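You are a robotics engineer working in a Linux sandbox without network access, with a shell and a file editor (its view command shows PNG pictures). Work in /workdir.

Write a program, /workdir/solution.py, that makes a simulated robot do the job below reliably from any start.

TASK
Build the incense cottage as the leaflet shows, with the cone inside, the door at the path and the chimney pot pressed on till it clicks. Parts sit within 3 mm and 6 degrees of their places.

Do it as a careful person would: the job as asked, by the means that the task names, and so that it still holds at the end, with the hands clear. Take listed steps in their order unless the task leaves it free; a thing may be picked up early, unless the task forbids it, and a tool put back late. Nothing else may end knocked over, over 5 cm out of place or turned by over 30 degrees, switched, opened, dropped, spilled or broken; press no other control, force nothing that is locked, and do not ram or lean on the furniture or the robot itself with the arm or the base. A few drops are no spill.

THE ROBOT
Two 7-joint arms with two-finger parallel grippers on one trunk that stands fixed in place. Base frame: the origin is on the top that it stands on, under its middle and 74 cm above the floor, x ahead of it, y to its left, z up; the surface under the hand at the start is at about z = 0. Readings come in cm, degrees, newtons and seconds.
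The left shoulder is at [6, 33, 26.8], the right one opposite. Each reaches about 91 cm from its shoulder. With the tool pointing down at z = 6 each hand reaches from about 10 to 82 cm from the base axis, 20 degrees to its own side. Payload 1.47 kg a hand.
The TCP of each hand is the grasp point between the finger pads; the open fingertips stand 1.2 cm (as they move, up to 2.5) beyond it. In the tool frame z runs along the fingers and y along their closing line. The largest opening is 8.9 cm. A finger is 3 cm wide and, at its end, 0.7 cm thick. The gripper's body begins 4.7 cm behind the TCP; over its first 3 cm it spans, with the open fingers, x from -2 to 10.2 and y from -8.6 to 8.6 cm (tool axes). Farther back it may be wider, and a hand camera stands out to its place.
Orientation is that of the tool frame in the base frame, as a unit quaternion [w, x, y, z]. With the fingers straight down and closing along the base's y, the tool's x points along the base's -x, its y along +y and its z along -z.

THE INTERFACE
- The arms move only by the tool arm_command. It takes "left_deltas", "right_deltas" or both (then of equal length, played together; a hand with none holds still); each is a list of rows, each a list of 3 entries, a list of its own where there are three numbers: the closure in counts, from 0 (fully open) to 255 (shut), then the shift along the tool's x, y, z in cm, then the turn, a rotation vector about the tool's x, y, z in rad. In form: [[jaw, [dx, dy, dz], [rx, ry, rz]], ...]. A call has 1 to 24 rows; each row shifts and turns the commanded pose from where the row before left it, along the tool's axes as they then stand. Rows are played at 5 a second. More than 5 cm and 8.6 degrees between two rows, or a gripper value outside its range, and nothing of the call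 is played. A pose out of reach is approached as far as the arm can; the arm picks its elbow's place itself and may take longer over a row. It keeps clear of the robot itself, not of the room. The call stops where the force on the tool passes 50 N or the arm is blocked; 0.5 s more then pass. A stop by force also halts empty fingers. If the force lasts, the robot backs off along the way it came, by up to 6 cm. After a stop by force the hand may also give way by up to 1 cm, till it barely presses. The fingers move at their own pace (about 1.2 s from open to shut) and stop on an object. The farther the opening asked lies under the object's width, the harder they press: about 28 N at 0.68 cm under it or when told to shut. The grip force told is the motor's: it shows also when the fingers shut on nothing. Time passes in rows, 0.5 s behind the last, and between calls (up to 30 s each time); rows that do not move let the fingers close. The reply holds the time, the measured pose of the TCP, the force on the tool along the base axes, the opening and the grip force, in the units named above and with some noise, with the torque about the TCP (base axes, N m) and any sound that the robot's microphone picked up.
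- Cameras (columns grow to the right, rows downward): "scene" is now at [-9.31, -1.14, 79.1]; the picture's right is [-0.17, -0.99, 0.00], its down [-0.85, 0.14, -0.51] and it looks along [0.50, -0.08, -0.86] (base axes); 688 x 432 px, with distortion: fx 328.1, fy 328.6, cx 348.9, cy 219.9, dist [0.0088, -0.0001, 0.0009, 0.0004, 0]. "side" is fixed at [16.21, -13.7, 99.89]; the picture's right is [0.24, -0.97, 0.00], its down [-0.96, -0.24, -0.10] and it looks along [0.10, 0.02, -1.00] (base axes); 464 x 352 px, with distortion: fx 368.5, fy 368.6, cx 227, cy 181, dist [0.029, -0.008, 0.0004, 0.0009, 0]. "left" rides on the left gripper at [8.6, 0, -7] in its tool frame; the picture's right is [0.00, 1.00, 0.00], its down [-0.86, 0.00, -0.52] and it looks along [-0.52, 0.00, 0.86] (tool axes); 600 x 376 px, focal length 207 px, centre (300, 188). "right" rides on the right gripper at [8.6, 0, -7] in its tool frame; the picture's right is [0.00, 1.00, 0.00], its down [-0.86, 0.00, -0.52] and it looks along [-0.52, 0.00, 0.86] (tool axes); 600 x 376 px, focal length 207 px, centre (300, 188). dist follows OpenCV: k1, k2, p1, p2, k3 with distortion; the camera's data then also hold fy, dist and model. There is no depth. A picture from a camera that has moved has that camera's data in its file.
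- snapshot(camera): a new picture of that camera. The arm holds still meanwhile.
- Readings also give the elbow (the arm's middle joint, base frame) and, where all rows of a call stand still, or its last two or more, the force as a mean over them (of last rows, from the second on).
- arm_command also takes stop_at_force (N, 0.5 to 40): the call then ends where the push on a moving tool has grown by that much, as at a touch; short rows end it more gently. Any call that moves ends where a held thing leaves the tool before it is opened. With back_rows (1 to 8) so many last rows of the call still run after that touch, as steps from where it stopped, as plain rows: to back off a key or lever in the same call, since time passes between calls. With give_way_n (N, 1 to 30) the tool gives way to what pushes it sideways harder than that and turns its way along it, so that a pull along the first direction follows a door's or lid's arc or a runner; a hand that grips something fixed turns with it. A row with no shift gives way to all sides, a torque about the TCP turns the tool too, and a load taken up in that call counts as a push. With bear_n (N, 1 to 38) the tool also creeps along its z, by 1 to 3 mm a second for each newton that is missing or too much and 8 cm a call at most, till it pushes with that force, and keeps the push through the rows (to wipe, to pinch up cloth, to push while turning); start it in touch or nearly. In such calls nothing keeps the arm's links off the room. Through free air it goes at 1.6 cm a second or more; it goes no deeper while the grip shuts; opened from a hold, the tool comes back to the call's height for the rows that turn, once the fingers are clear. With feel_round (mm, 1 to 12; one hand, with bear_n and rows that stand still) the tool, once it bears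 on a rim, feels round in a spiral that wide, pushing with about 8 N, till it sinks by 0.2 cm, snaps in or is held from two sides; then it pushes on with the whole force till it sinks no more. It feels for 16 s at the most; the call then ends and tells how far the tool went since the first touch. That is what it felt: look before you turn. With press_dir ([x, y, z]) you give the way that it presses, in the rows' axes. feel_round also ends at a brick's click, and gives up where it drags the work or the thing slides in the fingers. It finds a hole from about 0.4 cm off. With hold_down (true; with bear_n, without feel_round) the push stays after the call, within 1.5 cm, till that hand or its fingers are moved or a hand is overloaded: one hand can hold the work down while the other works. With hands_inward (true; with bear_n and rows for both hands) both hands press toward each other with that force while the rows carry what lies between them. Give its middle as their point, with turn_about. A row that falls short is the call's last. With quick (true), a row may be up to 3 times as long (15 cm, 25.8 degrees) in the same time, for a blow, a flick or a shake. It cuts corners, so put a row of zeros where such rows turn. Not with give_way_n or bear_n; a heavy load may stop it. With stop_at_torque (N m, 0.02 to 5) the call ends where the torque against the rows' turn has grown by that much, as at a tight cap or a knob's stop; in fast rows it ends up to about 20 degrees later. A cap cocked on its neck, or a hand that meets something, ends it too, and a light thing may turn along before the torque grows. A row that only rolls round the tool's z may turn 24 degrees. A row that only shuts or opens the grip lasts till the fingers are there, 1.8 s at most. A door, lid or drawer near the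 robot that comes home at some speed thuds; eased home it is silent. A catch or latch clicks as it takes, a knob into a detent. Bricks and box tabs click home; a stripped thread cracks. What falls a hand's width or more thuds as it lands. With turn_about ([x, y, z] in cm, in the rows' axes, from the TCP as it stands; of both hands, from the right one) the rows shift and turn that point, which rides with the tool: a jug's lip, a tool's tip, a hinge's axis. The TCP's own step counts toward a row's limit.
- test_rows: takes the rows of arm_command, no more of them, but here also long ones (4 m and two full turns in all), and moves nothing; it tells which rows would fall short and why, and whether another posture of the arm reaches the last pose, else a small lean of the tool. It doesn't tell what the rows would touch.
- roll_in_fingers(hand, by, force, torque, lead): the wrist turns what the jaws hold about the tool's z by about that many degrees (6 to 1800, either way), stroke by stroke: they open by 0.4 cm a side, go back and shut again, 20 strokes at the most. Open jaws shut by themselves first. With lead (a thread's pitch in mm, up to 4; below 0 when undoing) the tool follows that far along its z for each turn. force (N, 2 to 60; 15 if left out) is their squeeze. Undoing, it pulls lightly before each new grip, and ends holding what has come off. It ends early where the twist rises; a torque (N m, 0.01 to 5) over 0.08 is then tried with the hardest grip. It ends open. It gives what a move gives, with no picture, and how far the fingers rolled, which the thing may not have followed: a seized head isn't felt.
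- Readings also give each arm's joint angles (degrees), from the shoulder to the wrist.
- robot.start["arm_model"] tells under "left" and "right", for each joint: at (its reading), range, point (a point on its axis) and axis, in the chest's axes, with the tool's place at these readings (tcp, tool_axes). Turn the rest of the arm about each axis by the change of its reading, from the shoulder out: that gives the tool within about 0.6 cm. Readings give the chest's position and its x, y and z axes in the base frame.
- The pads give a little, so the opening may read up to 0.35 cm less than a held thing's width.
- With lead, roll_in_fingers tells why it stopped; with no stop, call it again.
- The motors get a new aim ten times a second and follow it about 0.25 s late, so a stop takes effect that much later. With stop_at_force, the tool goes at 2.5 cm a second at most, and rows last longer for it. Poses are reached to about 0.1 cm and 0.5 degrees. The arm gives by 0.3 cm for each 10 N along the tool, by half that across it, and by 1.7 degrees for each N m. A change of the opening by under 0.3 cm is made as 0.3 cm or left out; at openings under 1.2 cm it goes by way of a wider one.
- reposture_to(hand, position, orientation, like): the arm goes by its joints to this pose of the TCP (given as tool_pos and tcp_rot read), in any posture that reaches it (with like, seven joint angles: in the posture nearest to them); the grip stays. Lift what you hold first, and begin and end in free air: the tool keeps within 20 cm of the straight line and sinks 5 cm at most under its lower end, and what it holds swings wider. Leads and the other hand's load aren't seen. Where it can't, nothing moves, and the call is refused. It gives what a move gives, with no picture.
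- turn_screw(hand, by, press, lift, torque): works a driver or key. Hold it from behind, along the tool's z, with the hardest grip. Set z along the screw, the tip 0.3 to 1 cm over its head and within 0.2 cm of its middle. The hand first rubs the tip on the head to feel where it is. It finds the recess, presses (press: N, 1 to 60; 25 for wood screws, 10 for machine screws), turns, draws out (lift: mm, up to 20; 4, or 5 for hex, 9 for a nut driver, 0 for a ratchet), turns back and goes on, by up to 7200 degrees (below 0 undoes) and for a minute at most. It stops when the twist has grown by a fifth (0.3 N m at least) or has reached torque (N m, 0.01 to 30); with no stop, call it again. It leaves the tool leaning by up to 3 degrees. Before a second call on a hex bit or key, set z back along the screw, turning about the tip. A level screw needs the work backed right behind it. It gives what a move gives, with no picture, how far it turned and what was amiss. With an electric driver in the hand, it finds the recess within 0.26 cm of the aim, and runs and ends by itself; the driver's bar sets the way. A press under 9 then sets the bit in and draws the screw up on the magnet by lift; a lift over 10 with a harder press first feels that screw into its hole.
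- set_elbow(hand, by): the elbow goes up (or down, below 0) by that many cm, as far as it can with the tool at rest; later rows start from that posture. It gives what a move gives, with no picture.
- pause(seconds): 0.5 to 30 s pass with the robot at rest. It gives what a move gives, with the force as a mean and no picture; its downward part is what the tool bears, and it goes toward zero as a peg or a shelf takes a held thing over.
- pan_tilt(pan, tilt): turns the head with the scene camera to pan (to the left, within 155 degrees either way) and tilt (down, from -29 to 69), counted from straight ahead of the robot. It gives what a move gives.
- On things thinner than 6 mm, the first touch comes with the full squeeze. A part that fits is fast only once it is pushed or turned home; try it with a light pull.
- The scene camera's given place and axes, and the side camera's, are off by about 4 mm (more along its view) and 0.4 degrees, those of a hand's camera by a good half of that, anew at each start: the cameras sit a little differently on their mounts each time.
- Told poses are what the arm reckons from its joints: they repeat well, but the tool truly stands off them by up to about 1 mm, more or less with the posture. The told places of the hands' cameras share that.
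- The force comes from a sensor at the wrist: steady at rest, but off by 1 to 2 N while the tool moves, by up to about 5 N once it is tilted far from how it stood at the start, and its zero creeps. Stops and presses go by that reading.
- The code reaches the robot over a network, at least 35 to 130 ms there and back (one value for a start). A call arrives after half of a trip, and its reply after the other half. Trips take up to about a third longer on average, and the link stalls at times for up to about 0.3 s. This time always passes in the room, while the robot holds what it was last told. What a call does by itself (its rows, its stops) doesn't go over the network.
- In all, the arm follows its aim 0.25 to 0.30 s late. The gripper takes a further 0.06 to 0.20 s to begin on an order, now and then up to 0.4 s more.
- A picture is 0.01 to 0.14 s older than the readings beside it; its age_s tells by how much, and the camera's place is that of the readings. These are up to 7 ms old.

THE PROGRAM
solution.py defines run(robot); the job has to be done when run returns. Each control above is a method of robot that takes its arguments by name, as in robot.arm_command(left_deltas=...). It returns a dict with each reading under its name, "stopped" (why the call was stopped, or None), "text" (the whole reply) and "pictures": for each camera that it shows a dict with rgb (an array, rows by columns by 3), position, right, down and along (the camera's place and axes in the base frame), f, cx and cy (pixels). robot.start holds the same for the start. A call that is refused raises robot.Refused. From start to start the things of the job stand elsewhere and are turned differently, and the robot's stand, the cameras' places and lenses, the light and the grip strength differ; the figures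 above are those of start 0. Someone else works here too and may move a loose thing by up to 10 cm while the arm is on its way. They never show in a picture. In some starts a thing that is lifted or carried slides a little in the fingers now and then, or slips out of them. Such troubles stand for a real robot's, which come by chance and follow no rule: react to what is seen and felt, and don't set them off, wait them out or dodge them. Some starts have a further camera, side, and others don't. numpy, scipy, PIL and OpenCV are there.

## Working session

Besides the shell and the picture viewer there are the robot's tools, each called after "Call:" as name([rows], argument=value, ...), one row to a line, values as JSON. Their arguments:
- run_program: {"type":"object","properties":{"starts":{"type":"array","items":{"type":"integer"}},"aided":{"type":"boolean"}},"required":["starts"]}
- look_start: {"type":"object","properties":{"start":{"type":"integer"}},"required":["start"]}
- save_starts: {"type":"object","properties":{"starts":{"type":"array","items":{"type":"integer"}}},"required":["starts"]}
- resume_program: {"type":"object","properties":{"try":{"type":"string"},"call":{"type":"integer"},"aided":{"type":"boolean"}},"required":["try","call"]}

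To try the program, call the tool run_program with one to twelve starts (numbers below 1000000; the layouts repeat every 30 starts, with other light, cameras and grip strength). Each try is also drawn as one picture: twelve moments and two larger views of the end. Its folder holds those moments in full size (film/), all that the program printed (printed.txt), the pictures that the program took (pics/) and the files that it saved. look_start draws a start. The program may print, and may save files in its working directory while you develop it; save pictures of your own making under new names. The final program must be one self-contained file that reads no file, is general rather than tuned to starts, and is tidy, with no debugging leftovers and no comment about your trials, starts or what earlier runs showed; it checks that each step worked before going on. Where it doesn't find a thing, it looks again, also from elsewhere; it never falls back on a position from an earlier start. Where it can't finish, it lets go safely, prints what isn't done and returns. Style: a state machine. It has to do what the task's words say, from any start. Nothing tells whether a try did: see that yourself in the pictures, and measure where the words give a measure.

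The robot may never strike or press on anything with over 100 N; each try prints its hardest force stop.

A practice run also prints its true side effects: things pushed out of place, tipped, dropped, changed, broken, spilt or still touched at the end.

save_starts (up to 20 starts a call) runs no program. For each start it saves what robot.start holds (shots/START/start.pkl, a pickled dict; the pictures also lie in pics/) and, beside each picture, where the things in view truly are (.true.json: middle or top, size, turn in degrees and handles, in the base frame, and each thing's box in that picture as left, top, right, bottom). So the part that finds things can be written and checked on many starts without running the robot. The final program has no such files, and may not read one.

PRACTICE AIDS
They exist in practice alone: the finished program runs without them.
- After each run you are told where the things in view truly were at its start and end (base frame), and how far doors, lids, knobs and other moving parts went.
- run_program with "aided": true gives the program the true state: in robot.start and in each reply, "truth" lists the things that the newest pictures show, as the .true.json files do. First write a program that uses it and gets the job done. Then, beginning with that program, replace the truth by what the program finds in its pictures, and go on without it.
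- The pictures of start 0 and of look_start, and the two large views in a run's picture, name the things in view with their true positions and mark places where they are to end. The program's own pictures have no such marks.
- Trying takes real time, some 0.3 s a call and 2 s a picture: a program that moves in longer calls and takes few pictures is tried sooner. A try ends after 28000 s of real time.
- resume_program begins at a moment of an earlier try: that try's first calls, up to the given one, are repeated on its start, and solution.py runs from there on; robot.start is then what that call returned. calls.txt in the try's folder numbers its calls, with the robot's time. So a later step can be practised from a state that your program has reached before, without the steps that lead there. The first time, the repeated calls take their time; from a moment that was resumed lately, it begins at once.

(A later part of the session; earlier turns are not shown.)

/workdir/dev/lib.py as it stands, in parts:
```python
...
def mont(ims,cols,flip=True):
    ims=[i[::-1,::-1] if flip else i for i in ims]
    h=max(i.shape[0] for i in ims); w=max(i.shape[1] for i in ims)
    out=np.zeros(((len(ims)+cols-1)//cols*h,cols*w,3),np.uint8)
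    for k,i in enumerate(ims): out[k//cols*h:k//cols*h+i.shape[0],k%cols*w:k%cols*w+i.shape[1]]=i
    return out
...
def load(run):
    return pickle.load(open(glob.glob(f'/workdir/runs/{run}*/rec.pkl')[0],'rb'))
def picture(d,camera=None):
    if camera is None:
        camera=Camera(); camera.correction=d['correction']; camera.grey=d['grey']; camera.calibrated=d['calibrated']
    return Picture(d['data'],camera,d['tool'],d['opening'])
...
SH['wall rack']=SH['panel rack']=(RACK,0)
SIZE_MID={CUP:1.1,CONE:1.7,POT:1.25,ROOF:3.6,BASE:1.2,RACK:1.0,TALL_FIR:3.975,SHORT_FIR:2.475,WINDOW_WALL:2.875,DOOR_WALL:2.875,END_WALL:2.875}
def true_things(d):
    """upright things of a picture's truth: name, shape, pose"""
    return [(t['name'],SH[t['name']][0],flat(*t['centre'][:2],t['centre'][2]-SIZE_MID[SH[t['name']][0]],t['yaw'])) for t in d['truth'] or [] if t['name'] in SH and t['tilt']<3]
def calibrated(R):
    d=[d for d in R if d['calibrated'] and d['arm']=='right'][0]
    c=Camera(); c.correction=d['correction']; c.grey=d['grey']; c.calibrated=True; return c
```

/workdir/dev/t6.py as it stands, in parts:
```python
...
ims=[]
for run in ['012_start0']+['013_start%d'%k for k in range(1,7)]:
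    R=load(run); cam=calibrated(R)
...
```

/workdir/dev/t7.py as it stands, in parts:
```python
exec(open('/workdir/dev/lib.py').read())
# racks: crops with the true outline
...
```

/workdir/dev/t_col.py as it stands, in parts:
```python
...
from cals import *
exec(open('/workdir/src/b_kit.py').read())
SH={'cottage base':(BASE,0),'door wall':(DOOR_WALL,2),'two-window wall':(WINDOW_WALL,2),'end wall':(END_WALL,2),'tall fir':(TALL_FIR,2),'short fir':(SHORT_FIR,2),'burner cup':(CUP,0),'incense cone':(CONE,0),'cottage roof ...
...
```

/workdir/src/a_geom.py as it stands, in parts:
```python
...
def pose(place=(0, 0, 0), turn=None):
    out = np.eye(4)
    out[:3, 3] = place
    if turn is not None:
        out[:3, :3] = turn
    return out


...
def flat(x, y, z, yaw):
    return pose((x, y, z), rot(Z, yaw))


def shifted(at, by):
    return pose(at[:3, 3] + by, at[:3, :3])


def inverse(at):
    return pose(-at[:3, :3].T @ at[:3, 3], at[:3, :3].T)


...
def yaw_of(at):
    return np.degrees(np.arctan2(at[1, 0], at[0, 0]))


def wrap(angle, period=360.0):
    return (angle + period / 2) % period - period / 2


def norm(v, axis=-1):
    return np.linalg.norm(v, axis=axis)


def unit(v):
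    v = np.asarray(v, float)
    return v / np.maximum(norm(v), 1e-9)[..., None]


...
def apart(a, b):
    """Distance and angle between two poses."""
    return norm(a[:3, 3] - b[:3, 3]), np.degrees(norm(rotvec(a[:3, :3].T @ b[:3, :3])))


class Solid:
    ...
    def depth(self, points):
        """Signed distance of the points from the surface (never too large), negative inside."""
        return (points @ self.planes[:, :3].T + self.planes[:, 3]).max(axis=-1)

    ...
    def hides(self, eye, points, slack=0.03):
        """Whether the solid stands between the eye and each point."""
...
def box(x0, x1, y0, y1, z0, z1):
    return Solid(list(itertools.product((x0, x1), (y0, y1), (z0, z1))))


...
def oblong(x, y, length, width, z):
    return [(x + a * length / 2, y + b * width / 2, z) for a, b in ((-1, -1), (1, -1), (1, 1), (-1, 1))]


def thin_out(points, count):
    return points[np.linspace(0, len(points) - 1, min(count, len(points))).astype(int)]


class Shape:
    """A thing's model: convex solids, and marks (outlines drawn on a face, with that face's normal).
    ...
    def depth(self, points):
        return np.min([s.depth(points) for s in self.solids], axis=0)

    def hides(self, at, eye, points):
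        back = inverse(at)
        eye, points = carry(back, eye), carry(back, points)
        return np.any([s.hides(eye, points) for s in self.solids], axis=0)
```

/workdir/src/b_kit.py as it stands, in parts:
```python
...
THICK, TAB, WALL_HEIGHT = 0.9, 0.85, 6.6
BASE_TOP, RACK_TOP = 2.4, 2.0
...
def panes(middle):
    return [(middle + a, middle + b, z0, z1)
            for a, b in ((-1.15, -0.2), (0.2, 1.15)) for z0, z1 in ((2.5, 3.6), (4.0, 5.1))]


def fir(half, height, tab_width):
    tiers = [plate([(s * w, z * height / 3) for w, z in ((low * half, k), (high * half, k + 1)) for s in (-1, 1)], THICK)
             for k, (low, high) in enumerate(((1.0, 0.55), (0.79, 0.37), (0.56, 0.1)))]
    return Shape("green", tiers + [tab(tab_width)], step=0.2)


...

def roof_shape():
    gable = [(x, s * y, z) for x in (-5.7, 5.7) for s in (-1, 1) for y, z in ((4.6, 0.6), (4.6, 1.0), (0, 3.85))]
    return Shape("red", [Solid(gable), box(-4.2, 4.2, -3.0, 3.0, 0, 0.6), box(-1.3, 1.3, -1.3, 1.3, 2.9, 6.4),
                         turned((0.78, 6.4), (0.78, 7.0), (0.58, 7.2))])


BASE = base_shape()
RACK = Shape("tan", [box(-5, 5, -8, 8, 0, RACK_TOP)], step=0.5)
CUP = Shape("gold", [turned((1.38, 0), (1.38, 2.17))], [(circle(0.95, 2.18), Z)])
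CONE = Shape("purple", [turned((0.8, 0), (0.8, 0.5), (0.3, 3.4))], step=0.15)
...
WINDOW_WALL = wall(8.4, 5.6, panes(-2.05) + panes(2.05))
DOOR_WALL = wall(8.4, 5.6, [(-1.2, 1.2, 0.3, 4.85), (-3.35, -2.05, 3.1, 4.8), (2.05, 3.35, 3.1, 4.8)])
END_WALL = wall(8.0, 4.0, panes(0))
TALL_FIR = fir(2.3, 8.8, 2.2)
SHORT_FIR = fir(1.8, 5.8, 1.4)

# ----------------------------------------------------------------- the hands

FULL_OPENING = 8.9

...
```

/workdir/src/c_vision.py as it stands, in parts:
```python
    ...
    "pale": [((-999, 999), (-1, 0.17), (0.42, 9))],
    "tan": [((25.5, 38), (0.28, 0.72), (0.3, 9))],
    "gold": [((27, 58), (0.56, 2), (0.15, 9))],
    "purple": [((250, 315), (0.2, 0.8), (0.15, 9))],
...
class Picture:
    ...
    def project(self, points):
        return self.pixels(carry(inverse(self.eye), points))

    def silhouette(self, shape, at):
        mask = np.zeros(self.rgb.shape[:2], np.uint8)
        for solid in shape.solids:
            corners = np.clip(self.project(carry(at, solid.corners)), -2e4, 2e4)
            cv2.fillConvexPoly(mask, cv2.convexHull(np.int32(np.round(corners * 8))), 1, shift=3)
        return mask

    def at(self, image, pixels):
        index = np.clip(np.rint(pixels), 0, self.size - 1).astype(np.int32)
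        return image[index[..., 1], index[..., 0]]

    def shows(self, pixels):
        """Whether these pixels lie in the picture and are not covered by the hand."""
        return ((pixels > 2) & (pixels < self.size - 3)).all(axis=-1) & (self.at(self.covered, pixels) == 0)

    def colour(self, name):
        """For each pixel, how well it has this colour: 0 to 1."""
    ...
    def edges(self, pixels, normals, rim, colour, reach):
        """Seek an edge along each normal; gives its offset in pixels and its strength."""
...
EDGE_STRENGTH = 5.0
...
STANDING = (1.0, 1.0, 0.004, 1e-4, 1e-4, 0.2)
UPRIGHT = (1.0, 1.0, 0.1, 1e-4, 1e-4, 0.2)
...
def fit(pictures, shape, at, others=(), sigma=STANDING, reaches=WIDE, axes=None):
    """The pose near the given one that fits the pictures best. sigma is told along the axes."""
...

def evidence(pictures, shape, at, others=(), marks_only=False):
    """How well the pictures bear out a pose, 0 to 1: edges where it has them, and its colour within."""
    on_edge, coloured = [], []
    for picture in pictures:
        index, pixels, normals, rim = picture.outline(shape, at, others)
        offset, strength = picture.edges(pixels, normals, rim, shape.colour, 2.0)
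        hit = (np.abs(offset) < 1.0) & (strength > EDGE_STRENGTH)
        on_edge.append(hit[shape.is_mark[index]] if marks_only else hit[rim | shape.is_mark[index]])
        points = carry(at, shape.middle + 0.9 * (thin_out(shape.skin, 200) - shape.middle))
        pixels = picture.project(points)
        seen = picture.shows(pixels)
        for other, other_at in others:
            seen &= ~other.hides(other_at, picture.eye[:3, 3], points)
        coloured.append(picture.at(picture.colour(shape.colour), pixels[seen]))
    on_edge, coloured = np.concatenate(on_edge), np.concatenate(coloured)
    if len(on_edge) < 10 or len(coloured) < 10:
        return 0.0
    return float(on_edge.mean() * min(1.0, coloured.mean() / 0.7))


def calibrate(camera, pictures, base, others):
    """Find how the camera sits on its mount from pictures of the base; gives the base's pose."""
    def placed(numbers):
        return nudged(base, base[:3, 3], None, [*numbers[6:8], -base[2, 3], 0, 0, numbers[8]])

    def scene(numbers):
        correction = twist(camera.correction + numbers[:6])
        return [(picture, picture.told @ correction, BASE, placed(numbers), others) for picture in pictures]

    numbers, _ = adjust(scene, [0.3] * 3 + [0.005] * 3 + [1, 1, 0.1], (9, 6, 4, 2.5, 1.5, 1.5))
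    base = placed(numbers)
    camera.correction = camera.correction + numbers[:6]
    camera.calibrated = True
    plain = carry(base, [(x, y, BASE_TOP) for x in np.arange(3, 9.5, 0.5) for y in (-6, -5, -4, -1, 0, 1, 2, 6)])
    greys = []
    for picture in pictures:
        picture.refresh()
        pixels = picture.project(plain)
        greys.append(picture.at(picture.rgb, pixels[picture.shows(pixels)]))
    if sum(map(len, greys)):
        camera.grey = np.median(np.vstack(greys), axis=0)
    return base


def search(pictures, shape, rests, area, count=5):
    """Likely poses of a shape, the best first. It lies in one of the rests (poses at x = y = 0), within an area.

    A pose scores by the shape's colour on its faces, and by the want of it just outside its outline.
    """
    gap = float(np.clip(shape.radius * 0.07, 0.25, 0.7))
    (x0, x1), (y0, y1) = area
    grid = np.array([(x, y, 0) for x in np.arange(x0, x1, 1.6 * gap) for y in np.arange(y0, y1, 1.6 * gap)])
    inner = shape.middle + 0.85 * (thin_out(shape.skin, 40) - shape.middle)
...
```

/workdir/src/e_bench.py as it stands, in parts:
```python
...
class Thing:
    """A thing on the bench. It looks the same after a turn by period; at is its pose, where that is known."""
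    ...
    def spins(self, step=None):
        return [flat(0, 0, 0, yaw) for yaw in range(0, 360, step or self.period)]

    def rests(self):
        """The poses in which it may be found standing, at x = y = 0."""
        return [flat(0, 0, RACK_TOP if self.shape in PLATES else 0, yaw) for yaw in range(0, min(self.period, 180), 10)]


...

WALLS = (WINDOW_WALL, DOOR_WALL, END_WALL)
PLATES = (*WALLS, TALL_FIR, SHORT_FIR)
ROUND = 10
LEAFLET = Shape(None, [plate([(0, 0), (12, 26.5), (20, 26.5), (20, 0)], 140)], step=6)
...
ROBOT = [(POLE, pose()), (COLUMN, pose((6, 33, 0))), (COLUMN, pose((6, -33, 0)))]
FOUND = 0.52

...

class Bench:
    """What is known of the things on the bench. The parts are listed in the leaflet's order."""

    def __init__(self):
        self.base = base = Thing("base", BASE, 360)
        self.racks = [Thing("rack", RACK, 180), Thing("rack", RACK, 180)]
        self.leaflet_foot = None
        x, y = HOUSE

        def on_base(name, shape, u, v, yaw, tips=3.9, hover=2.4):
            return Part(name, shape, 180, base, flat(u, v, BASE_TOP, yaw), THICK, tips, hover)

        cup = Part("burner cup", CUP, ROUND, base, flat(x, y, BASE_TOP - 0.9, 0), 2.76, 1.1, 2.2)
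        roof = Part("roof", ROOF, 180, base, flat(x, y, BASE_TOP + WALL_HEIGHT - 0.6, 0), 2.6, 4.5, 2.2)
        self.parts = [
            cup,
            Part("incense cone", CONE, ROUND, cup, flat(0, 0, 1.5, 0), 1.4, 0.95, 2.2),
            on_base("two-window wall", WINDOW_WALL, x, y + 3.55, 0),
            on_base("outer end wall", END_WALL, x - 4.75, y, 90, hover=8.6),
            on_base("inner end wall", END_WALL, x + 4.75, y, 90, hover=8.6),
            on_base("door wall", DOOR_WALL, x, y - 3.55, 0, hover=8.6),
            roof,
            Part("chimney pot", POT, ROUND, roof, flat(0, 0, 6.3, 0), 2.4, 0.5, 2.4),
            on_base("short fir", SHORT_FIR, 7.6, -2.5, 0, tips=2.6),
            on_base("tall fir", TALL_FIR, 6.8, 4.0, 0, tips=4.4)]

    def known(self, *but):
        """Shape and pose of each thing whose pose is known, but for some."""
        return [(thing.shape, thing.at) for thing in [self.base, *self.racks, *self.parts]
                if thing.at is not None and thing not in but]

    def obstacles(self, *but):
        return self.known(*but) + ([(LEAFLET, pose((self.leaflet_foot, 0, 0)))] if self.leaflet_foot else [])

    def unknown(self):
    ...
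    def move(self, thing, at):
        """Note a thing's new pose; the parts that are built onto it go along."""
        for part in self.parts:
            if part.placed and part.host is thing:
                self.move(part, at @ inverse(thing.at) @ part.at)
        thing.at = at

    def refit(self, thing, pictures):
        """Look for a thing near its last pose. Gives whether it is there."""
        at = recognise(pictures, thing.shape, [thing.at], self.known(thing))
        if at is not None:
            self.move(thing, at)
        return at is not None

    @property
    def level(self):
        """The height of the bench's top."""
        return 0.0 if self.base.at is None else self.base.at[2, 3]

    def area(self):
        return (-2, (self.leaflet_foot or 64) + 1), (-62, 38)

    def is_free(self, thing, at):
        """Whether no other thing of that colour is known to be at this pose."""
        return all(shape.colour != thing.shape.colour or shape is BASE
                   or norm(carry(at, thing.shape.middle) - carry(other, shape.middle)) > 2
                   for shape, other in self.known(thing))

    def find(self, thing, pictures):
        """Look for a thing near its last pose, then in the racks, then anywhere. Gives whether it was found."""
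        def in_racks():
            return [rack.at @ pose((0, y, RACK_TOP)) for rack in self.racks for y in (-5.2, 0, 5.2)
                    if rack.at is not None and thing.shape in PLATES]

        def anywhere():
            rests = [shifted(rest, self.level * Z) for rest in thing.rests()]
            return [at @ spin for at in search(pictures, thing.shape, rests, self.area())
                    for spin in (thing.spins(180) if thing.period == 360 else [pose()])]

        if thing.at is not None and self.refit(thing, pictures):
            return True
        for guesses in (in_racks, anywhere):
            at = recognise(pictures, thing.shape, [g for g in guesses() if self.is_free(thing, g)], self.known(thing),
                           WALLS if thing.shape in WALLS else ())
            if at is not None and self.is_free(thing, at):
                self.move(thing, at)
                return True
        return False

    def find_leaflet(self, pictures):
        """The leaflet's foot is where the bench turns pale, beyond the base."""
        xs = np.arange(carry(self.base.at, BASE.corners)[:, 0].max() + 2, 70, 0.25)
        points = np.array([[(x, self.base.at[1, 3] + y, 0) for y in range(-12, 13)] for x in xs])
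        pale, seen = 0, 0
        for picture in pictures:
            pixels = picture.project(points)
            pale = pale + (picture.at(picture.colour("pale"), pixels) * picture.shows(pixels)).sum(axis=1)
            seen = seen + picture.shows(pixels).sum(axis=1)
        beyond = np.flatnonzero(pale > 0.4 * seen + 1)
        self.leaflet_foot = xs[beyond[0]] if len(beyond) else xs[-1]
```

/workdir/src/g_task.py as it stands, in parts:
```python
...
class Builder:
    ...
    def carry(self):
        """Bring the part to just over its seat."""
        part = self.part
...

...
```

View /workdir/view/a.png

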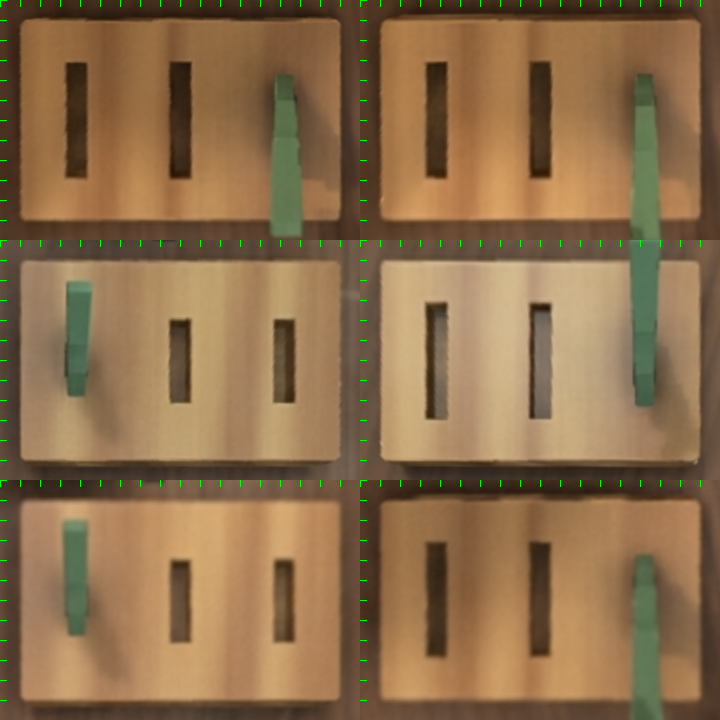

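```bash
cd /workdir && cat > dev/t8.py <<'E'
exec(open('/workdir/dev/lib.py').read())
best={}
for run in ['012_start0']+['013_start%d'%k for k in (1,2,3,6)]:
    R=load(run); cam=calibrated(R)
    for d in R:
        T=true_things(d); p=None
        for n,sh,at in T:
            if sh not in WALLS: continue
            p=p or picture(d,cam)
            c=carry(at,[0,0,3.3]); v=p.eye[:3,3]-c; side=np.sign(v@at[:3,1])
            pts=carry(at,[(x,side*.46,z) for x in np.linspace(-4,4,7) for z in np.linspace(.3,6.4,7)])
            seen=p.shows(p.project(pts))
            for _,s,a in T:
                if a is not at: seen&=~s.hides(a,p.eye[:3,3],pts)
            px=p.project(carry(at,[(-4,0,0),(4,0,0),(4,0,6.6),(-4,0,6.6)])); area=cv2.contourArea(np.float32(px))
            q=area*(seen.mean()>.9)
            best.setdefault((n,side),[]).append((q,p,at))
ims=[]
for key in sorted(best):
  for q,p,at in sorted(best[key],key=lambda e:-e[0])[:2]:
    side=key[1]; u,v=np.meshgrid(np.arange(-4.8,4.8,.04),np.arange(7.2,-.6,-.04))
    px=p.project(carry(at,np.stack([-side*u,np.full_like(u,side*.45),v],-1))).astype(np.float32)
    im=cv2.remap(p.rgb,px,None,cv2.INTER_CUBIC).clip(0,255).astype(np.uint8)[...,::-1].copy(); cv2.putText(im,'%s %d'%key,(2,12),0,.45,(0,255,255),1); ims.append(im)
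cv2.imwrite('view/a.png',mont(ims,4,False))
E
python3 dev/t8.py
```

```text
(no output)
```

View /workdir/view/a.png

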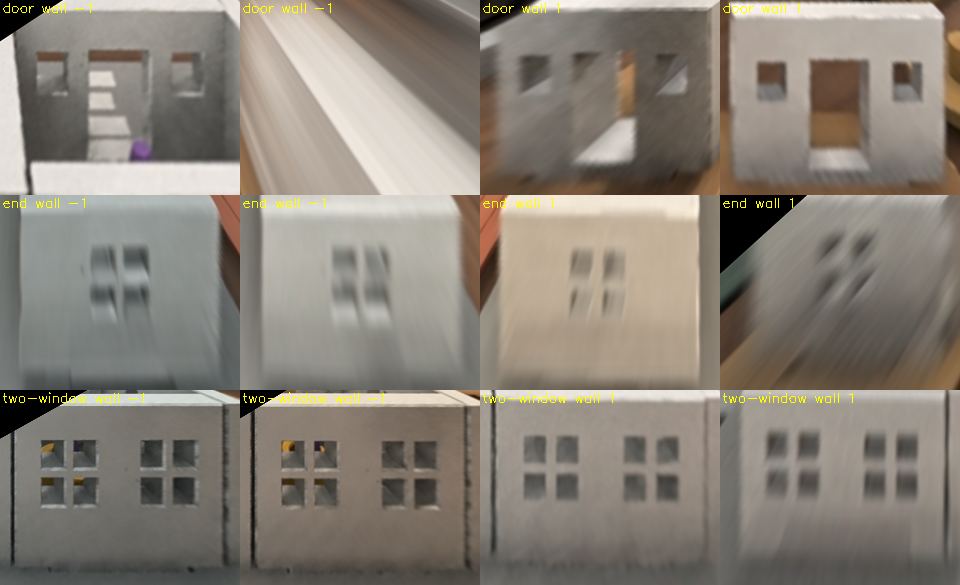

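```bash
cd /workdir && cp -r src src_v1 && python3 - <<'E'
import re
p='/workdir/src/b_kit.py'; s=open(p).read()
s=s.replace('''def roof_shape():''','''def rack_shape(slots):
    return Shape(None, [box(-5, 5, -8, 8, 0, RACK_TOP)],
                 [(oblong(0, y, length, 1, RACK_TOP), Z) for y, length in slots], step=0.4)


def roof_shape():''')
s=s.replace('''RACK = Shape("tan", [box(-5, 5, -8, 8, 0, RACK_TOP)], step=0.5)\n''','')
s=s.replace('''SHORT_FIR = fir(1.8, 5.8, 1.4)
''','''SHORT_FIR = fir(1.8, 5.8, 1.4)
TABS = {WINDOW_WALL: 5.6, DOOR_WALL: 5.6, END_WALL: 4.0, TALL_FIR: 2.2, SHORT_FIR: 1.4}
RACK_SLOTS = ((-5.2, 5.7), (0, 5.7), (5.2, 2.3)), ((-5.2, 4.1), (0, 4.1), (5.2, 1.5))
RACKS = {rack_shape(slots): slots for slots in RACK_SLOTS}
''')
open(p,'w').write(s)

p='/workdir/src/c_vision.py'; s=open(p).read()
s=s.replace('''    "tan": [((25.5, 38), (0.28, 0.72), (0.3, 9))],\n''','''    None: [((-999, 999), (-9, 9), (-9, 9))],\n''')
a=s.index('def evidence('); b=s.index('def calibrate(')
s=s[:a]+'''def evidence(pictures, shape, at, others=()):
    """How well the pictures bear out a pose, 0 to 1: edges where it has them, and its colour (or glare) within.

    Gives None where they show too little of that place to tell.
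    """
    on_edge, coloured, in_view = [], [], 0
    points = carry(at, shape.middle + 0.9 * (thin_out(shape.skin, 200) - shape.middle))
    for picture in pictures:
        index, pixels, normals, rim = picture.outline(shape, at, others)
        offset, strength = picture.edges(pixels, normals, rim, shape.colour, 2.0)
        on_edge.append(((np.abs(offset) < 1.0) & (strength > EDGE_STRENGTH))[rim | shape.is_mark[index]])
        pixels = picture.project(points)
        seen = picture.shows(pixels)
        for other, other_at in others:
            seen[seen] = ~other.hides(other_at, picture.eye[:3, 3], points[seen])
        glare = picture.at(picture.rgb, pixels[seen]).max(axis=1, initial=0) > 240
        coloured.append(np.maximum(picture.at(picture.colour(shape.colour), pixels[seen]), glare))
        in_view = max(in_view, seen.mean())
    on_edge, coloured = np.concatenate(on_edge), np.concatenate(coloured)
    if len(on_edge) < 15 or in_view < 0.25:
        return None
    return float(on_edge.mean() * min(1.0, coloured.mean() / 0.7))


'''+s[b:]
a=s.index('def search(')
s=s[:a]+'''def search(pictures, shape, rests, area, alike, count=8):
    """Likely poses of a shape, the best first. It lies in one of the rests (poses at x = y = 0), within an area.

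    A pose scores by the shape's colour on its faces, and by the want of it just outside its outline.
    Pixels that show one of the things in alike tell nothing.
    """
    gap = float(np.clip(shape.radius * 0.07, 0.25, 0.7))
    (x0, x1), (y0, y1) = area
    grid = np.array([(x, y, 0) for x in np.arange(x0, x1, 1.6 * gap) for y in np.arange(y0, y1, 1.6 * gap)])
    inner = shape.middle + 0.85 * (thin_out(shape.skin, 40) - shape.middle)
    border = thin_out(np.flatnonzero(~shape.is_mark), 110)
    telling = [1 - np.max([picture.covered] + [picture.silhouette(*other) for other in alike], axis=0)
               for picture in pictures]
    for mask in telling:
        mask[[0, -1]] = mask[:, [0, -1]] = 0
    maps = [picture.colour(shape.colour) * mask for picture, mask in zip(pictures, telling)]
    grown = [cv2.dilate(image, np.ones((7, 7))) for image in maps]

    def mean_colour(images, points_in, weights_in=None):
        total, seen_count = 0, 0
        for k, picture in enumerate(pictures):
            pixels = picture.project(points_in[k] if weights_in else points_in)
            seen = picture.at(telling[k], pixels) * (weights_in[k] if weights_in else 1.0)
            total = total + (picture.at(images[k], pixels) * seen).sum(axis=-1)
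            seen_count = seen_count + seen.sum(axis=-1)
        return total / np.maximum(seen_count, 1), seen_count

    found, likely = [], {}
    for rest in rests:
        middle = carry(rest, shape.middle)
        height = round(middle[2] * 2) / 2
        if height not in likely:
            likely[height] = grid[mean_colour(grown, grid[:, None] + height * Z)[0] > 0.55]
        shifts = likely[height] - middle * (1, 1, 0)
        inside, seen_count = mean_colour(maps, shifts[:, None] + carry(rest, inner))
        keep = (inside > 0.45) & (seen_count > 0.7 * len(inner))
        shifts, inside, seen_count = shifts[keep], inside[keep], seen_count[keep]
        if not len(shifts):
            continue
        points = shifts[:, None] + carry(rest, shape.point[border])
        n1, n2, along = (v[border] @ rest[:3, :3].T for v in (shape.n1, shape.n2, shape.along))
        beyond, rims = [], []
        for picture in pictures:
            view = picture.eye[:3, 3] - points
            out = unit(np.cross(along, view))
            beyond.append(points + 1.3 * gap * out * np.sign((out * (n1 + n2)).sum(axis=-1, keepdims=True)))
            rims.append(((n1 * view).sum(axis=-1) > 0) != ((n2 * view).sum(axis=-1) > 0))
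        score = (inside - 0.8 * mean_colour(maps, beyond, rims)[0]) * seen_count / (seen_count + 0.3 * len(inner))
        found += [(score[k], shifted(rest, shifts[k])) for k in np.argsort(-score)[:30]]
    best = []
    for _, at in sorted(found, key=lambda entry: -entry[0]):
        if all(norm(carry(at, shape.middle) - carry(other, shape.middle)) > 0.3 * shape.radius + 0.6
               or apart(at, other)[1] > 40 for other in best):
            best.append(at)
            if len(best) == count:
                break
    return best
'''
s=s.replace('''        mask = np.zeros(self.rgb.shape[:2], np.uint8)
        for solid in shape.solids:
            corners = np.clip(self.project(carry(at, solid.corners)), -2e4, 2e4)
            cv2.fillConvexPoly(mask, cv2.convexHull(np.int32(np.round(corners * 8))), 1, shift=3)
        return mask
''','''        mask = np.zeros(self.rgb.shape[:2], np.uint8)
        for solid in shape.solids:
            corners = carry(inverse(self.eye) @ at, solid.corners)
            ahead, behind = corners[corners[:, 2] > 1], corners[corners[:, 2] <= 1]
            cuts = [a + (b - a) * (a[2] - 1) / (a[2] - b[2]) for a in ahead for b in behind]
            if len(ahead):
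                outline = np.int32(np.round(8 * self.pixels(np.array([*ahead, *cuts]))))
                cv2.fillConvexPoly(mask, cv2.convexHull(outline), 1, shift=3)
        return mask
''')
open(p,'w').write(s)

p='/workdir/src/e_bench.py'; s=open(p).read()
s=s.replace("if self.shape in PLATES else","if self.shape in TABS else")
s=s.replace('''WALLS = (WINDOW_WALL, DOOR_WALL, END_WALL)
PLATES = (*WALLS, TALL_FIR, SHORT_FIR)
''','')
a=s.index('FOUND = 0.52'); b=s.index('class Bench:')
s=s[:a]+'''FOUND, STILL_THERE = 0.6, 0.45


def judge(pictures, shape, guess, others):
    """The evidence for the best pose near a guess, and that pose.

    Heights are measured only where the pictures can tell them: of a wide thing, or from several places.
    """
    at = fit(pictures, shape, guess, others, UPRIGHT if shape is BASE or len(pictures) > 1 else STANDING)
    return evidence(pictures, shape, at, others), at


'''+s[b:]
s=s.replace('''[Thing("rack", RACK, 180), Thing("rack", RACK, 180)]''','''[Thing("rack", shape, 360) for shape in RACKS]''')
s=s.replace('''    def known(self, *but):
        """Shape and pose of each thing whose pose is known, but for some."""
        return [(thing.shape, thing.at) for thing in [self.base, *self.racks, *self.parts]
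                if thing.at is not None and thing not in but]

    def obstacles(self, *but):
        return self.known(*but) + ([(LEAFLET, pose((self.leaflet_foot, 0, 0)))] if self.leaflet_foot else [])
''','''        self.things = [base, *self.racks, *self.parts]

    def known(self, *but):
        """Shape and pose of each thing whose pose is known, but for some."""
        return [(thing.shape, thing.at) for thing in self.things if thing.at is not None and thing not in but]

    def leaflet(self):
        return [(LEAFLET, pose((self.leaflet_foot, 0, 0)))] if self.leaflet_foot else []

    def obstacles(self, *but):
        return self.known(*but) + self.leaflet()
''').replace("tips=4.4)]\n\n        self.things","tips=4.4)]\n        self.things")
a=s.index('    def refit('); b=s.index('    def find_leaflet(')
s=s[:a]+'''    def refit(self, thing, pictures):
        """Look for a thing near its last pose. Gives whether it is there, or None if that place is not in view."""
        others = self.known(thing)
        if evidence(pictures, thing.shape, thing.at, others) is None:
            return None
        score, at = judge(pictures, thing.shape, thing.at, others)
        log("refit", thing.name, score)
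        if (score or 0) > STILL_THERE:
            self.move(thing, at)
        return (score or 0) > STILL_THERE

    def area(self):
        return (-2, (self.leaflet_foot or 64) + 1), (-62, 38)

    def find(self, thing, pictures):
        """Search for a thing. Other missing things of its colour that turn up are noted too."""
        kin = [other for other in self.things if other.shape.colour == thing.shape.colour]
        rivals = [other for other in kin if (other is self.base) == (thing is self.base)]
        alike = [(other.shape, other.at) for other in kin if other.at is not None] + self.leaflet()
        for guess in search(pictures, thing.shape, thing.rests(), self.area(), alike):
            if all(other.at is not None for other in rivals):
                break
            if any(other.at is not None and other.shape.depth(carry(inverse(other.at) @ guess, thing.shape.middle)) < 0.8
                   for other in rivals):
                continue
            fits = [(*judge(pictures, shape, guess @ spin, self.known()), shape)
                    for shape in dict.fromkeys(other.shape for other in rivals)
                    for spin in (thing.spins(180) if thing.period == 360 else [pose()])]
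            score, at, shape = max(fits, key=lambda entry: entry[0] or 0)
            log("candidate", thing.name, [f[0] and round(f[0], 2) for f in fits], at[:3, 3].round(1))
            owner = next((other for other in rivals if other.shape is shape and other.at is None), None)
            if owner and (score or 0) > FOUND:
                owner.at = at

    def find_rack(self, rack, pictures):
        """A rack is sought under the plates that stand in it."""
        guesses = [part.at @ spin @ pose((0, -y, -RACK_TOP))
                   for part in self.parts if part.shape in TABS and part.at is not None and not part.placed
                   for y, length in RACKS[rack.shape] if 0 < length - TABS[part.shape] < 0.3
                   for spin in part.spins()]
        guesses.sort(key=lambda guess: -sum(apart(guess, other)[0] < 1 and apart(guess, other)[1] < 20 for other in guesses))
        fits = [judge(pictures, rack.shape, flat(*guess[:2, 3], 0, yaw_of(guess)), self.known()) for guess in guesses[:4]]
        log("rack", [f[0] and round(f[0], 2) for f in fits])
        score, at = max(fits, key=lambda entry: entry[0] or 0, default=(0, None))
        if (score or 0) > STILL_THERE:
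            rack.at = at

    def update(self, pictures):
        """Check all things against the pictures, and search for those that are missing."""
        for thing in self.things:
            if thing.at is not None and self.refit(thing, pictures) is False:
                thing.at = None
        missing = None
        while missing != (missing := [thing for thing in self.things if thing.at is None]):
            for thing in sorted(missing, key=self.racks.__contains__):
                if thing.at is None:
                    (self.find_rack if thing in self.racks else self.find)(thing, pictures)

'''+s[b:]
open(p,'w').write(s)
E
sed -i 's/^SH\[.wall rack.\].*/SH["wall rack"],SH["panel rack"]=[(r,0) for r in RACKS]/; s/RACK:1.0/**{r:1.0 for r in RACKS}/' dev/lib.py
cat > dev/t9.py <<'E'
exec(open('/workdir/dev/lib.py').read())
V=len(sys.argv)>2
def log(*a):
    if V: print('     ',*a)
for run in eval(sys.argv[1]):
    R=load(run); cam=calibrated(R)
    ds=list(itertools.takewhile(lambda d:d['part'] is None,R)); P=[picture(d,cam) for d in ds]
    b=Bench(); b.base.at=[d for d in R if d['part']][0]['things'][0][1]; b.find_leaflet(P)
    t0=time.time(); b.update(P); 
    T={}
    for d in ds:
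        for n,sh,at in true_things(d): T[(n,tuple(at[:3,3]))]=(sh,at)
    out=[]
    for th in b.things:
        if th.at is None: out.append(th.name+' MISSING'); continue
        e=min([(norm(th.at[:3,3]-at[:3,3]),abs(wrap(yaw_of(th.at)-yaw_of(at),180)) if th.period>10 else 0) for sh,at in T.values() if sh is th.shape] or [(-1,0)])
        out.append('%s %.2f/%.0f(%.2f)'%(th.name[:5],*e,evidence(P,th.shape,th.at,b.known(th)) or 0))
    print(run,len(P),'%.0fs'%(time.time()-t0),' '.join(out))
E
python3 dev/t9.py "['012_start0']+['013_start%d'%k for k in range(1,7)]"
```

```text
012_start0 5 11s base 0.24/0(0.99) rack 0.16/1(0.72) rack 0.21/0(0.71) burne 0.27/0(0.98) incen 0.19/0(0.99) two-w 0.24/1(0.91) outer 0.23/0(0.87) inner 0.23/0(0.88) door  0.24/1(0.94) roof 0.30/0(0.77) chimn 0.21/0(0.85) short 0.22/2(0.87) tall  0.12/1(0.77)
013_start1 10 23s base 0.02/0(0.94) rack 0.08/0(0.62) rack 0.09/0(0.73) burne 0.05/0(0.84) incen 0.10/0(0.89) two-w 0.16/0(0.87) outer 0.10/0(0.87) inner 0.09/0(0.85) door  0.09/0(0.88) roof 0.15/0(0.83) chimn 0.08/0(0.80) short 0.11/0(0.69) tall  0.17/3(0.79)
013_start2 5 19s base 0.05/0(0.98) rack 0.21/0(0.80) rack 0.14/0(0.66) burne 0.09/0(0.80) incen 0.09/0(0.99) two-window wall MISSING outer 0.15/0(0.93) inner 0.18/0(0.88) door  4.66/7(0.67) roof MISSING chimn 0.03/0(0.86) short 0.15/2(0.91) tall  0.05/1(0.93)
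013_start3 7 14s base 0.09/0(0.98) rack 0.07/0(0.68) rack 0.09/0(0.74) burne 0.07/0(0.93) incen 0.07/0(0.99) two-w 0.10/0(0.91) outer 0.06/0(0.92) inner 0.08/0(0.92) door  0.12/0(0.93) roof 0.12/0(0.88) chimn 0.09/0(0.89) short 0.07/1(0.91) tall  0.14/2(0.89)
013_start4 5 11s base 0.03/0(1.00) rack 0.05/0(0.68) rack 0.09/0(0.74) burne 0.09/0(0.94) incen 0.05/0(1.00) two-w 0.07/0(0.94) outer 0.09/0(0.94) inner 0.10/0(0.92) door  0.09/0(0.96) roof MISSING chimn 0.05/0(0.89) short 0.10/2(0.94) tall  0.08/2(0.75)
013_start5 5 26s base 0.06/0(0.99) rack 0.21/0(0.83) rack 0.10/0(0.65) burne 0.09/0(0.90) incen 0.04/0(1.00) two-w 0.11/0(0.90) outer 0.08/0(0.91) inner 41.61/28(0.89) door wall MISSING roof 0.12/0(0.80) chimn 0.03/0(0.88) short 0.06/0(0.86) tall  0.11/1(0.90)
013_start6 10 20s base 0.09/0(0.96) rack 0.08/0(0.73) rack 0.09/0(0.74) burne 0.17/0(0.85) incen 0.09/0(1.00) two-w 0.02/0(0.90) outer 0.11/0(0.92) inner 0.12/0(0.93) door  0.05/0(0.91) roof 0.07/0(0.82) chimn 0.08/0(0.87) short 0.11/0(0.87) tall  0.11/1(0.84)
```

```bash
cd /workdir && python3 dev/t9.py "['013_start2','013_start4','013_start5']" v | grep -v "refit\|rack \[\|fir\|cup\|cone\|pot" | cut -c1-150; python3 - <<'E'
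exec(open('/workdir/dev/lib.py').read())
ims=[]
for run,i in (('013_start2',0),('013_start4',0),('013_start5',0)):
    R=load(run); p=picture(R[i],calibrated(R))
    ims+= [p.rgb.astype(np.uint8)[...,::-1], np.dstack([p.colour('pale'),p.colour('green'),p.colour('red')]).__mul__(255).astype(np.uint8)]
cv2.imwrite('view/a.png',mont(ims,2))
E
```

```text
      candidate two-window wall [0.6, 0.6, 0.64] [29.2  3.7  2. ]
      candidate two-window wall [0.69, 0.88, 0.71] [ 35.1 -38.2   2.1]
      candidate two-window wall [0.67, 0.81, 0.67] [ 40.3 -38.1   2.1]
      candidate two-window wall [0.68, 0.74, 0.87] [24.6  2.5  2. ]
      candidate two-window wall [0.28, 0.36, 0.32] [ 11.4 -28.9   2. ]
      candidate two-window wall [0.4, 0.38, 0.38] [31.3 31.9  2. ]
      candidate two-window wall [0.31, 0.31, 0.27] [ 5.7 -1.7  1.9]
      candidate roof [0.37] [ 49.7 -13.1  -0.1]
      candidate roof [0.27] [ 49.4 -14.8  -0.1]
      candidate roof [0.42] [ 51.6 -14.5   0.1]
      candidate roof [0.3] [ 49.5 -13.4  -0.1]
      candidate roof [0.32] [ 50.5 -11.3  -0.3]
      candidate roof [0.35] [ 50.2 -11.3  -0.1]
      candidate roof [0.21] [ 47.7 -10.6   0.1]
      candidate roof [0.15] [ 51.2 -17.6  -0.1]
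      candidate two-window wall [0.74, 0.79, 0.93] [24.6  2.5  2. ]
      candidate two-window wall [0.28, 0.36, 0.32] [ 11.4 -28.9   2. ]
      candidate two-window wall [0.4, 0.38, 0.38] [31.3 31.9  2. ]
      candidate two-window wall [0.31, 0.31, 0.27] [ 5.7 -1.7  1.9]
      candidate two-window wall [0.36, 0.38, 0.38] [32.5 33.1  1.9]
      candidate two-window wall [0.23, 0.28, 0.27] [ 12.6 -31.5   2. ]
      candidate two-window wall [0.3, 0.37, 0.33] [10.9 28.2  2. ]
      candidate two-window wall [0.39, 0.4, 0.39] [ 12.9 -34.2   2. ]
      candidate roof [0.37] [ 49.7 -13.1  -0.1]
      candidate roof [0.27] [ 49.4 -14.8  -0.1]
      candidate roof [0.42] [ 51.6 -14.5   0.1]
      candidate roof [0.3] [ 49.5 -13.4  -0.1]
      candidate roof [0.32] [ 50.5 -11.3  -0.3]
      candidate roof [0.35] [ 50.2 -11.3  -0.1]
      candidate roof [0.21] [ 47.7 -10.6   0.1]
      candidate roof [0.15] [ 51.2 -17.6  -0.1]
013_start2 5 18s base 0.05/0(0.98) rack 0.21/0(0.80) rack 0.14/0(0.66) burne 0.09/0(0.80) incen 0.09/0(0.99) two-window wall MISSING outer 0.15/0(0.93
      candidate two-window wall [0.9, 0.83, 0.81] [41.9  7.2  2.1]
      candidate two-window wall [0.85, 0.86, 0.9] [36.8  8.1  2.1]
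      candidate two-window wall [0.71, 0.87, 0.7] [ 33.8 -31.9   2. ]
      candidate two-window wall [0.61, 0.87, 0.64] [ 39.  -31.5   2. ]
      candidate roof [0.42] [ 47.3 -16.1  -0.2]
      candidate roof [0.29] [ 45.9 -16.6  -0. ]
      candidate roof [0.29] [ 46.1 -14.1   0.4]
      candidate roof [0.3] [ 47.7 -15.   -0. ]
      candidate roof [0.19] [ 46.  -12.1   0.2]
      candidate roof [0.26] [ 46.4 -17.6   0.1]
      candidate roof [0.41] [ 48.1 -18.8  -0.2]
      candidate roof [0.26] [ 47.1 -19.8  -0.1]
      candidate roof [0.42] [ 47.3 -16.1  -0.2]
      candidate roof [0.29] [ 45.9 -16.6  -0. ]
      candidate roof [0.29] [ 46.1 -14.1   0.4]
      candidate roof [0.3] [ 47.7 -15.   -0. ]
      candidate roof [0.19] [ 46.  -12.1   0.2]
      candidate roof [0.26] [ 46.4 -17.6   0.1]
      candidate roof [0.41] [ 48.1 -18.8  -0.2]
      candidate roof [0.26] [ 47.1 -19.8  -0.1]
013_start4 5 11s base 0.03/0(1.00) rack 0.05/0(0.68) rack 0.09/0(0.74) burne 0.09/0(0.94) incen 0.05/0(1.00) two-w 0.07/0(0.94) outer 0.09/0(0.94) inn
      candidate two-window wall [0.58, 0.84, 0.6] [ 33.1 -32.6   2. ]
      candidate two-window wall [0.84, 0.87, 0.87] [27.5  8.6  2. ]
      candidate two-window wall [0.57, 0.85, 0.61] [ 38.3 -33.    2. ]
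      candidate two-window wall [0.86, 0.72, 0.77] [32.3 10.8  2. ]
      candidate two-window wall [0.26, 0.34, 0.34] [ 11.1 -28.4   2. ]
      candidate two-window wall [0.24, 0.3, 0.32] [ 12.6 -30.4   2. ]
      candidate two-window wall [0.31, 0.3, 0.23] [ 5.2 -1.5  1.8]
      candidate door wall [0.57, 0.85, 0.61] [ 38.3 -33.    2. ]
      candidate door wall [0.26, 0.34, 0.34] [ 11.1 -28.4   2. ]
      candidate door wall [0.24, 0.3, 0.32] [ 12.6 -30.4   2. ]
      candidate door wall [0.31, 0.3, 0.23] [ 5.2 -1.5  1.8]
      candidate door wall [0.29, 0.32, 0.31] [10.4 27.   2. ]
      candidate door wall [0.44, 0.37, 0.4] [ 38.4 -30.7   2.1]
      candidate door wall [0.4, 0.4, 0.42] [ 38.2 -35.1   2. ]
      candidate door wall [0.24, 0.31, 0.2] [ 5.8 -3.   2. ]
      candidate roof [0.8] [48.9 -6.4  0.1]
      candidate door wall [0.58, 0.89, 0.63] [ 38.3 -33.    2. ]
      candidate door wall [0.26, 0.34, 0.34] [ 11.1 -28.4   2. ]
      candidate door wall [0.24, 0.3, 0.32] [ 12.6 -30.4   2. ]
      candidate door wall [0.31, 0.3, 0.23] [ 5.2 -1.5  1.8]
      candidate door wall [0.29, 0.32, 0.31] [10.4 27.   2. ]
      candidate door wall [0.48, 0.43, 0.42] [ 38.4 -30.8   2.1]
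      candidate door wall [0.42, 0.4, 0.4] [ 38.3 -35.1   2. ]
      candidate door wall [0.24, 0.31, 0.2] [ 5.8 -3.   2. ]
013_start5 5 27s base 0.06/0(0.99) rack 0.21/0(0.83) rack 0.10/0(0.65) burne 0.09/0(0.90) incen 0.04/0(1.00) two-w 0.11/0(0.90) outer 0.08/0(0.91) inn
```

View /workdir/view/a.png

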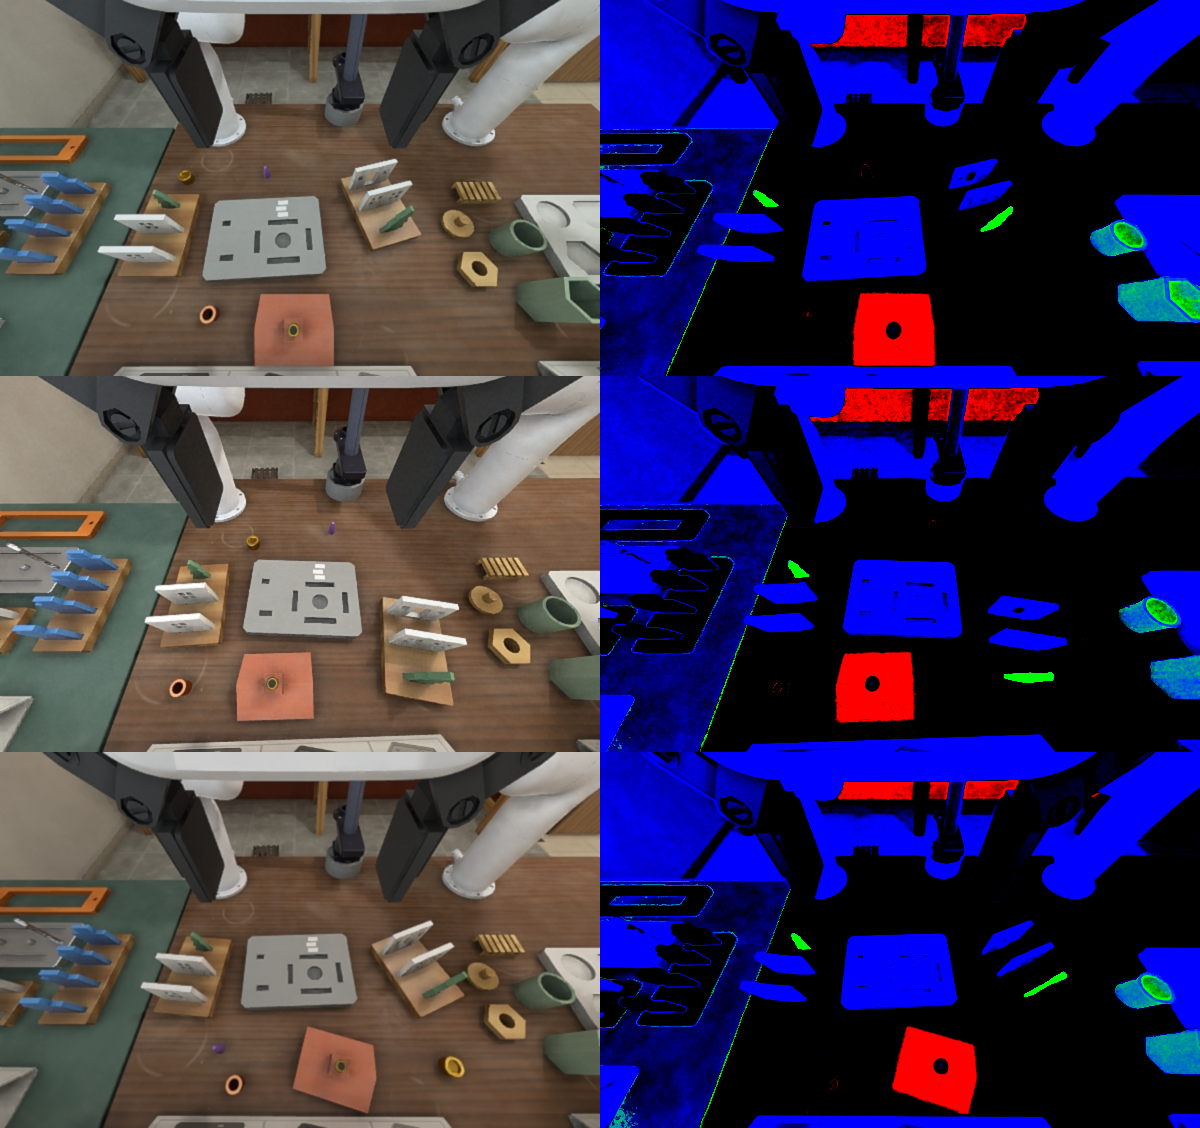

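```bash
cd /workdir && cat > dev/t10.py <<'E'
exec(open('/workdir/dev/lib.py').read())
OPEN={WINDOW_WALL:panes(-2.05) + panes(2.05),DOOR_WALL:[(-1.2, 1.2, 0.3, 4.85), (-3.35, -2.05, 3.1, 4.8), (2.05, 3.35, 3.1, 4.8)],END_WALL:panes(0)}
def face_match(pictures, at, others):
    x, z = (v.ravel() for v in np.meshgrid(np.arange(-3.6, 3.7, 0.15), np.arange(1.5, 6.1, 0.15)))
    holes = np.array([np.any([(x > x0) & (x < x1) & (z > z0) & (z < z1) for x0, x1, z0, z1 in o], axis=0) for o in OPEN.values()])
    plain = ~holes.any(axis=0)
    total, weight = np.zeros(3), 1e-9
    for picture in pictures:
        eye = picture.eye[:3, 3]; local=carry(inverse(at), eye)
        points = carry(at, np.column_stack([x, np.full_like(x, np.sign(local[1]) * THICK / 2), z]))
        pixels = picture.project(points); seen = picture.shows(pixels)
        for other, other_at in others: seen[seen] = ~other.hides(other_at, eye, points[seen])
        if seen.mean() < 0.7: continue
        rgb = picture.at(picture.rgb, pixels); basis = np.column_stack([x**0, x, z, x*x, x*z, z*z])
        smooth = basis @ np.linalg.lstsq(basis[seen & plain], rgb[seen & plain], rcond=None)[0]
        stray = np.sqrt(norm(rgb - smooth))
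        area = cv2.contourArea(cv2.convexHull(np.float32(pixels[seen])))
        total += area * np.array([np.corrcoef(stray[seen], h[seen])[0, 1] for h in holes]); weight += area
    return total / weight, weight
for run in ['012_start0']+['013_start%d'%k for k in range(1,7)]:
    R=load(run); cam=calibrated(R)
    ds=R[:5]; P=[picture(d,cam) for d in ds]; T={}
    for d in ds:
        for n,sh,at in true_things(d): T[(n,tuple(at[:3,3]))]=(sh,at)
    T=list(T.values()); out=[]
    for sh,at in T:
        if sh in OPEN:
            oth=[t for t in T if t[1] is not at]; a=fit(P,END_WALL if sh is not END_WALL else DOOR_WALL,at,oth,UPRIGHT)
            m,w=face_match(P,a,oth); out.append('%d %s %4d'%(list(OPEN).index(sh),m.round(2),w))
    print(run,' | '.join(sorted(out)))
R=load('013_start4'); cam=calibrated(R); P=[picture(d,cam) for d in R[:5]]
b=Bench(); b.base.at=R[8]['things'][0][1]; b.find_leaflet(P); print(b.leaflet_foot)
cv2.imwrite('view/a.png',mont([cv2.resize((p.rgb*(1-.6*p.silhouette(*b.leaflet()[0]))[...,None]).astype(np.uint8)[...,::-1],None,fx=.6,fy=.6) for p in P],3))
E
python3 dev/t10.py
```

```text
012_start0 0 [0.49 0.21 0.08] 2069 | 1 [-0.05  0.57  0.11]  591 | 2 [-0.01  0.38  0.7 ] 1276 | 2 [-0.05  0.34  0.57] 2493
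013_start1 0 [0.67 0.18 0.01] 2927 | 1 [0.05 0.79 0.4 ] 2212 | 2 [-0.05  0.32  0.58] 1175 | 2 [-0.19 -0.05 -0.03]  202
013_start2 0 [ 0.42  0.14 -0.05]  703 | 1 [0.08 0.68 0.11]  374 | 2 [-0.01  0.34  0.55] 1024 | 2 [-0.02  0.27  0.52] 2710
013_start3 0 [0.71 0.18 0.03] 2724 | 1 [0.06 0.78 0.43] 2672 | 2 [-0.02  0.28  0.57] 2557 | 2 [-0.04  0.33  0.57] 1285
013_start4 0 [0.58 0.22 0.09] 2733 | 1 [0.08 0.65 0.31] 3064 | 2 [-0.03  0.33  0.61] 2423 | 2 [-0.05  0.34  0.47] 1510
013_start5 0 [0.5  0.17 0.06] 1348 | 1 [ 0.09  0.29 -0.06]  640 | 2 [-0.01  0.33  0.55] 1849 | 2 [-0.08  0.32  0.52] 2195
013_start6 0 [0.48 0.1  0.02] 5076 | 1 [-0.01  0.75  0.46] 4296 | 2 [-0.08  0.31  0.54] 2451 | 2 [-0.1   0.35  0.54] 1331
55.10208649253037
```

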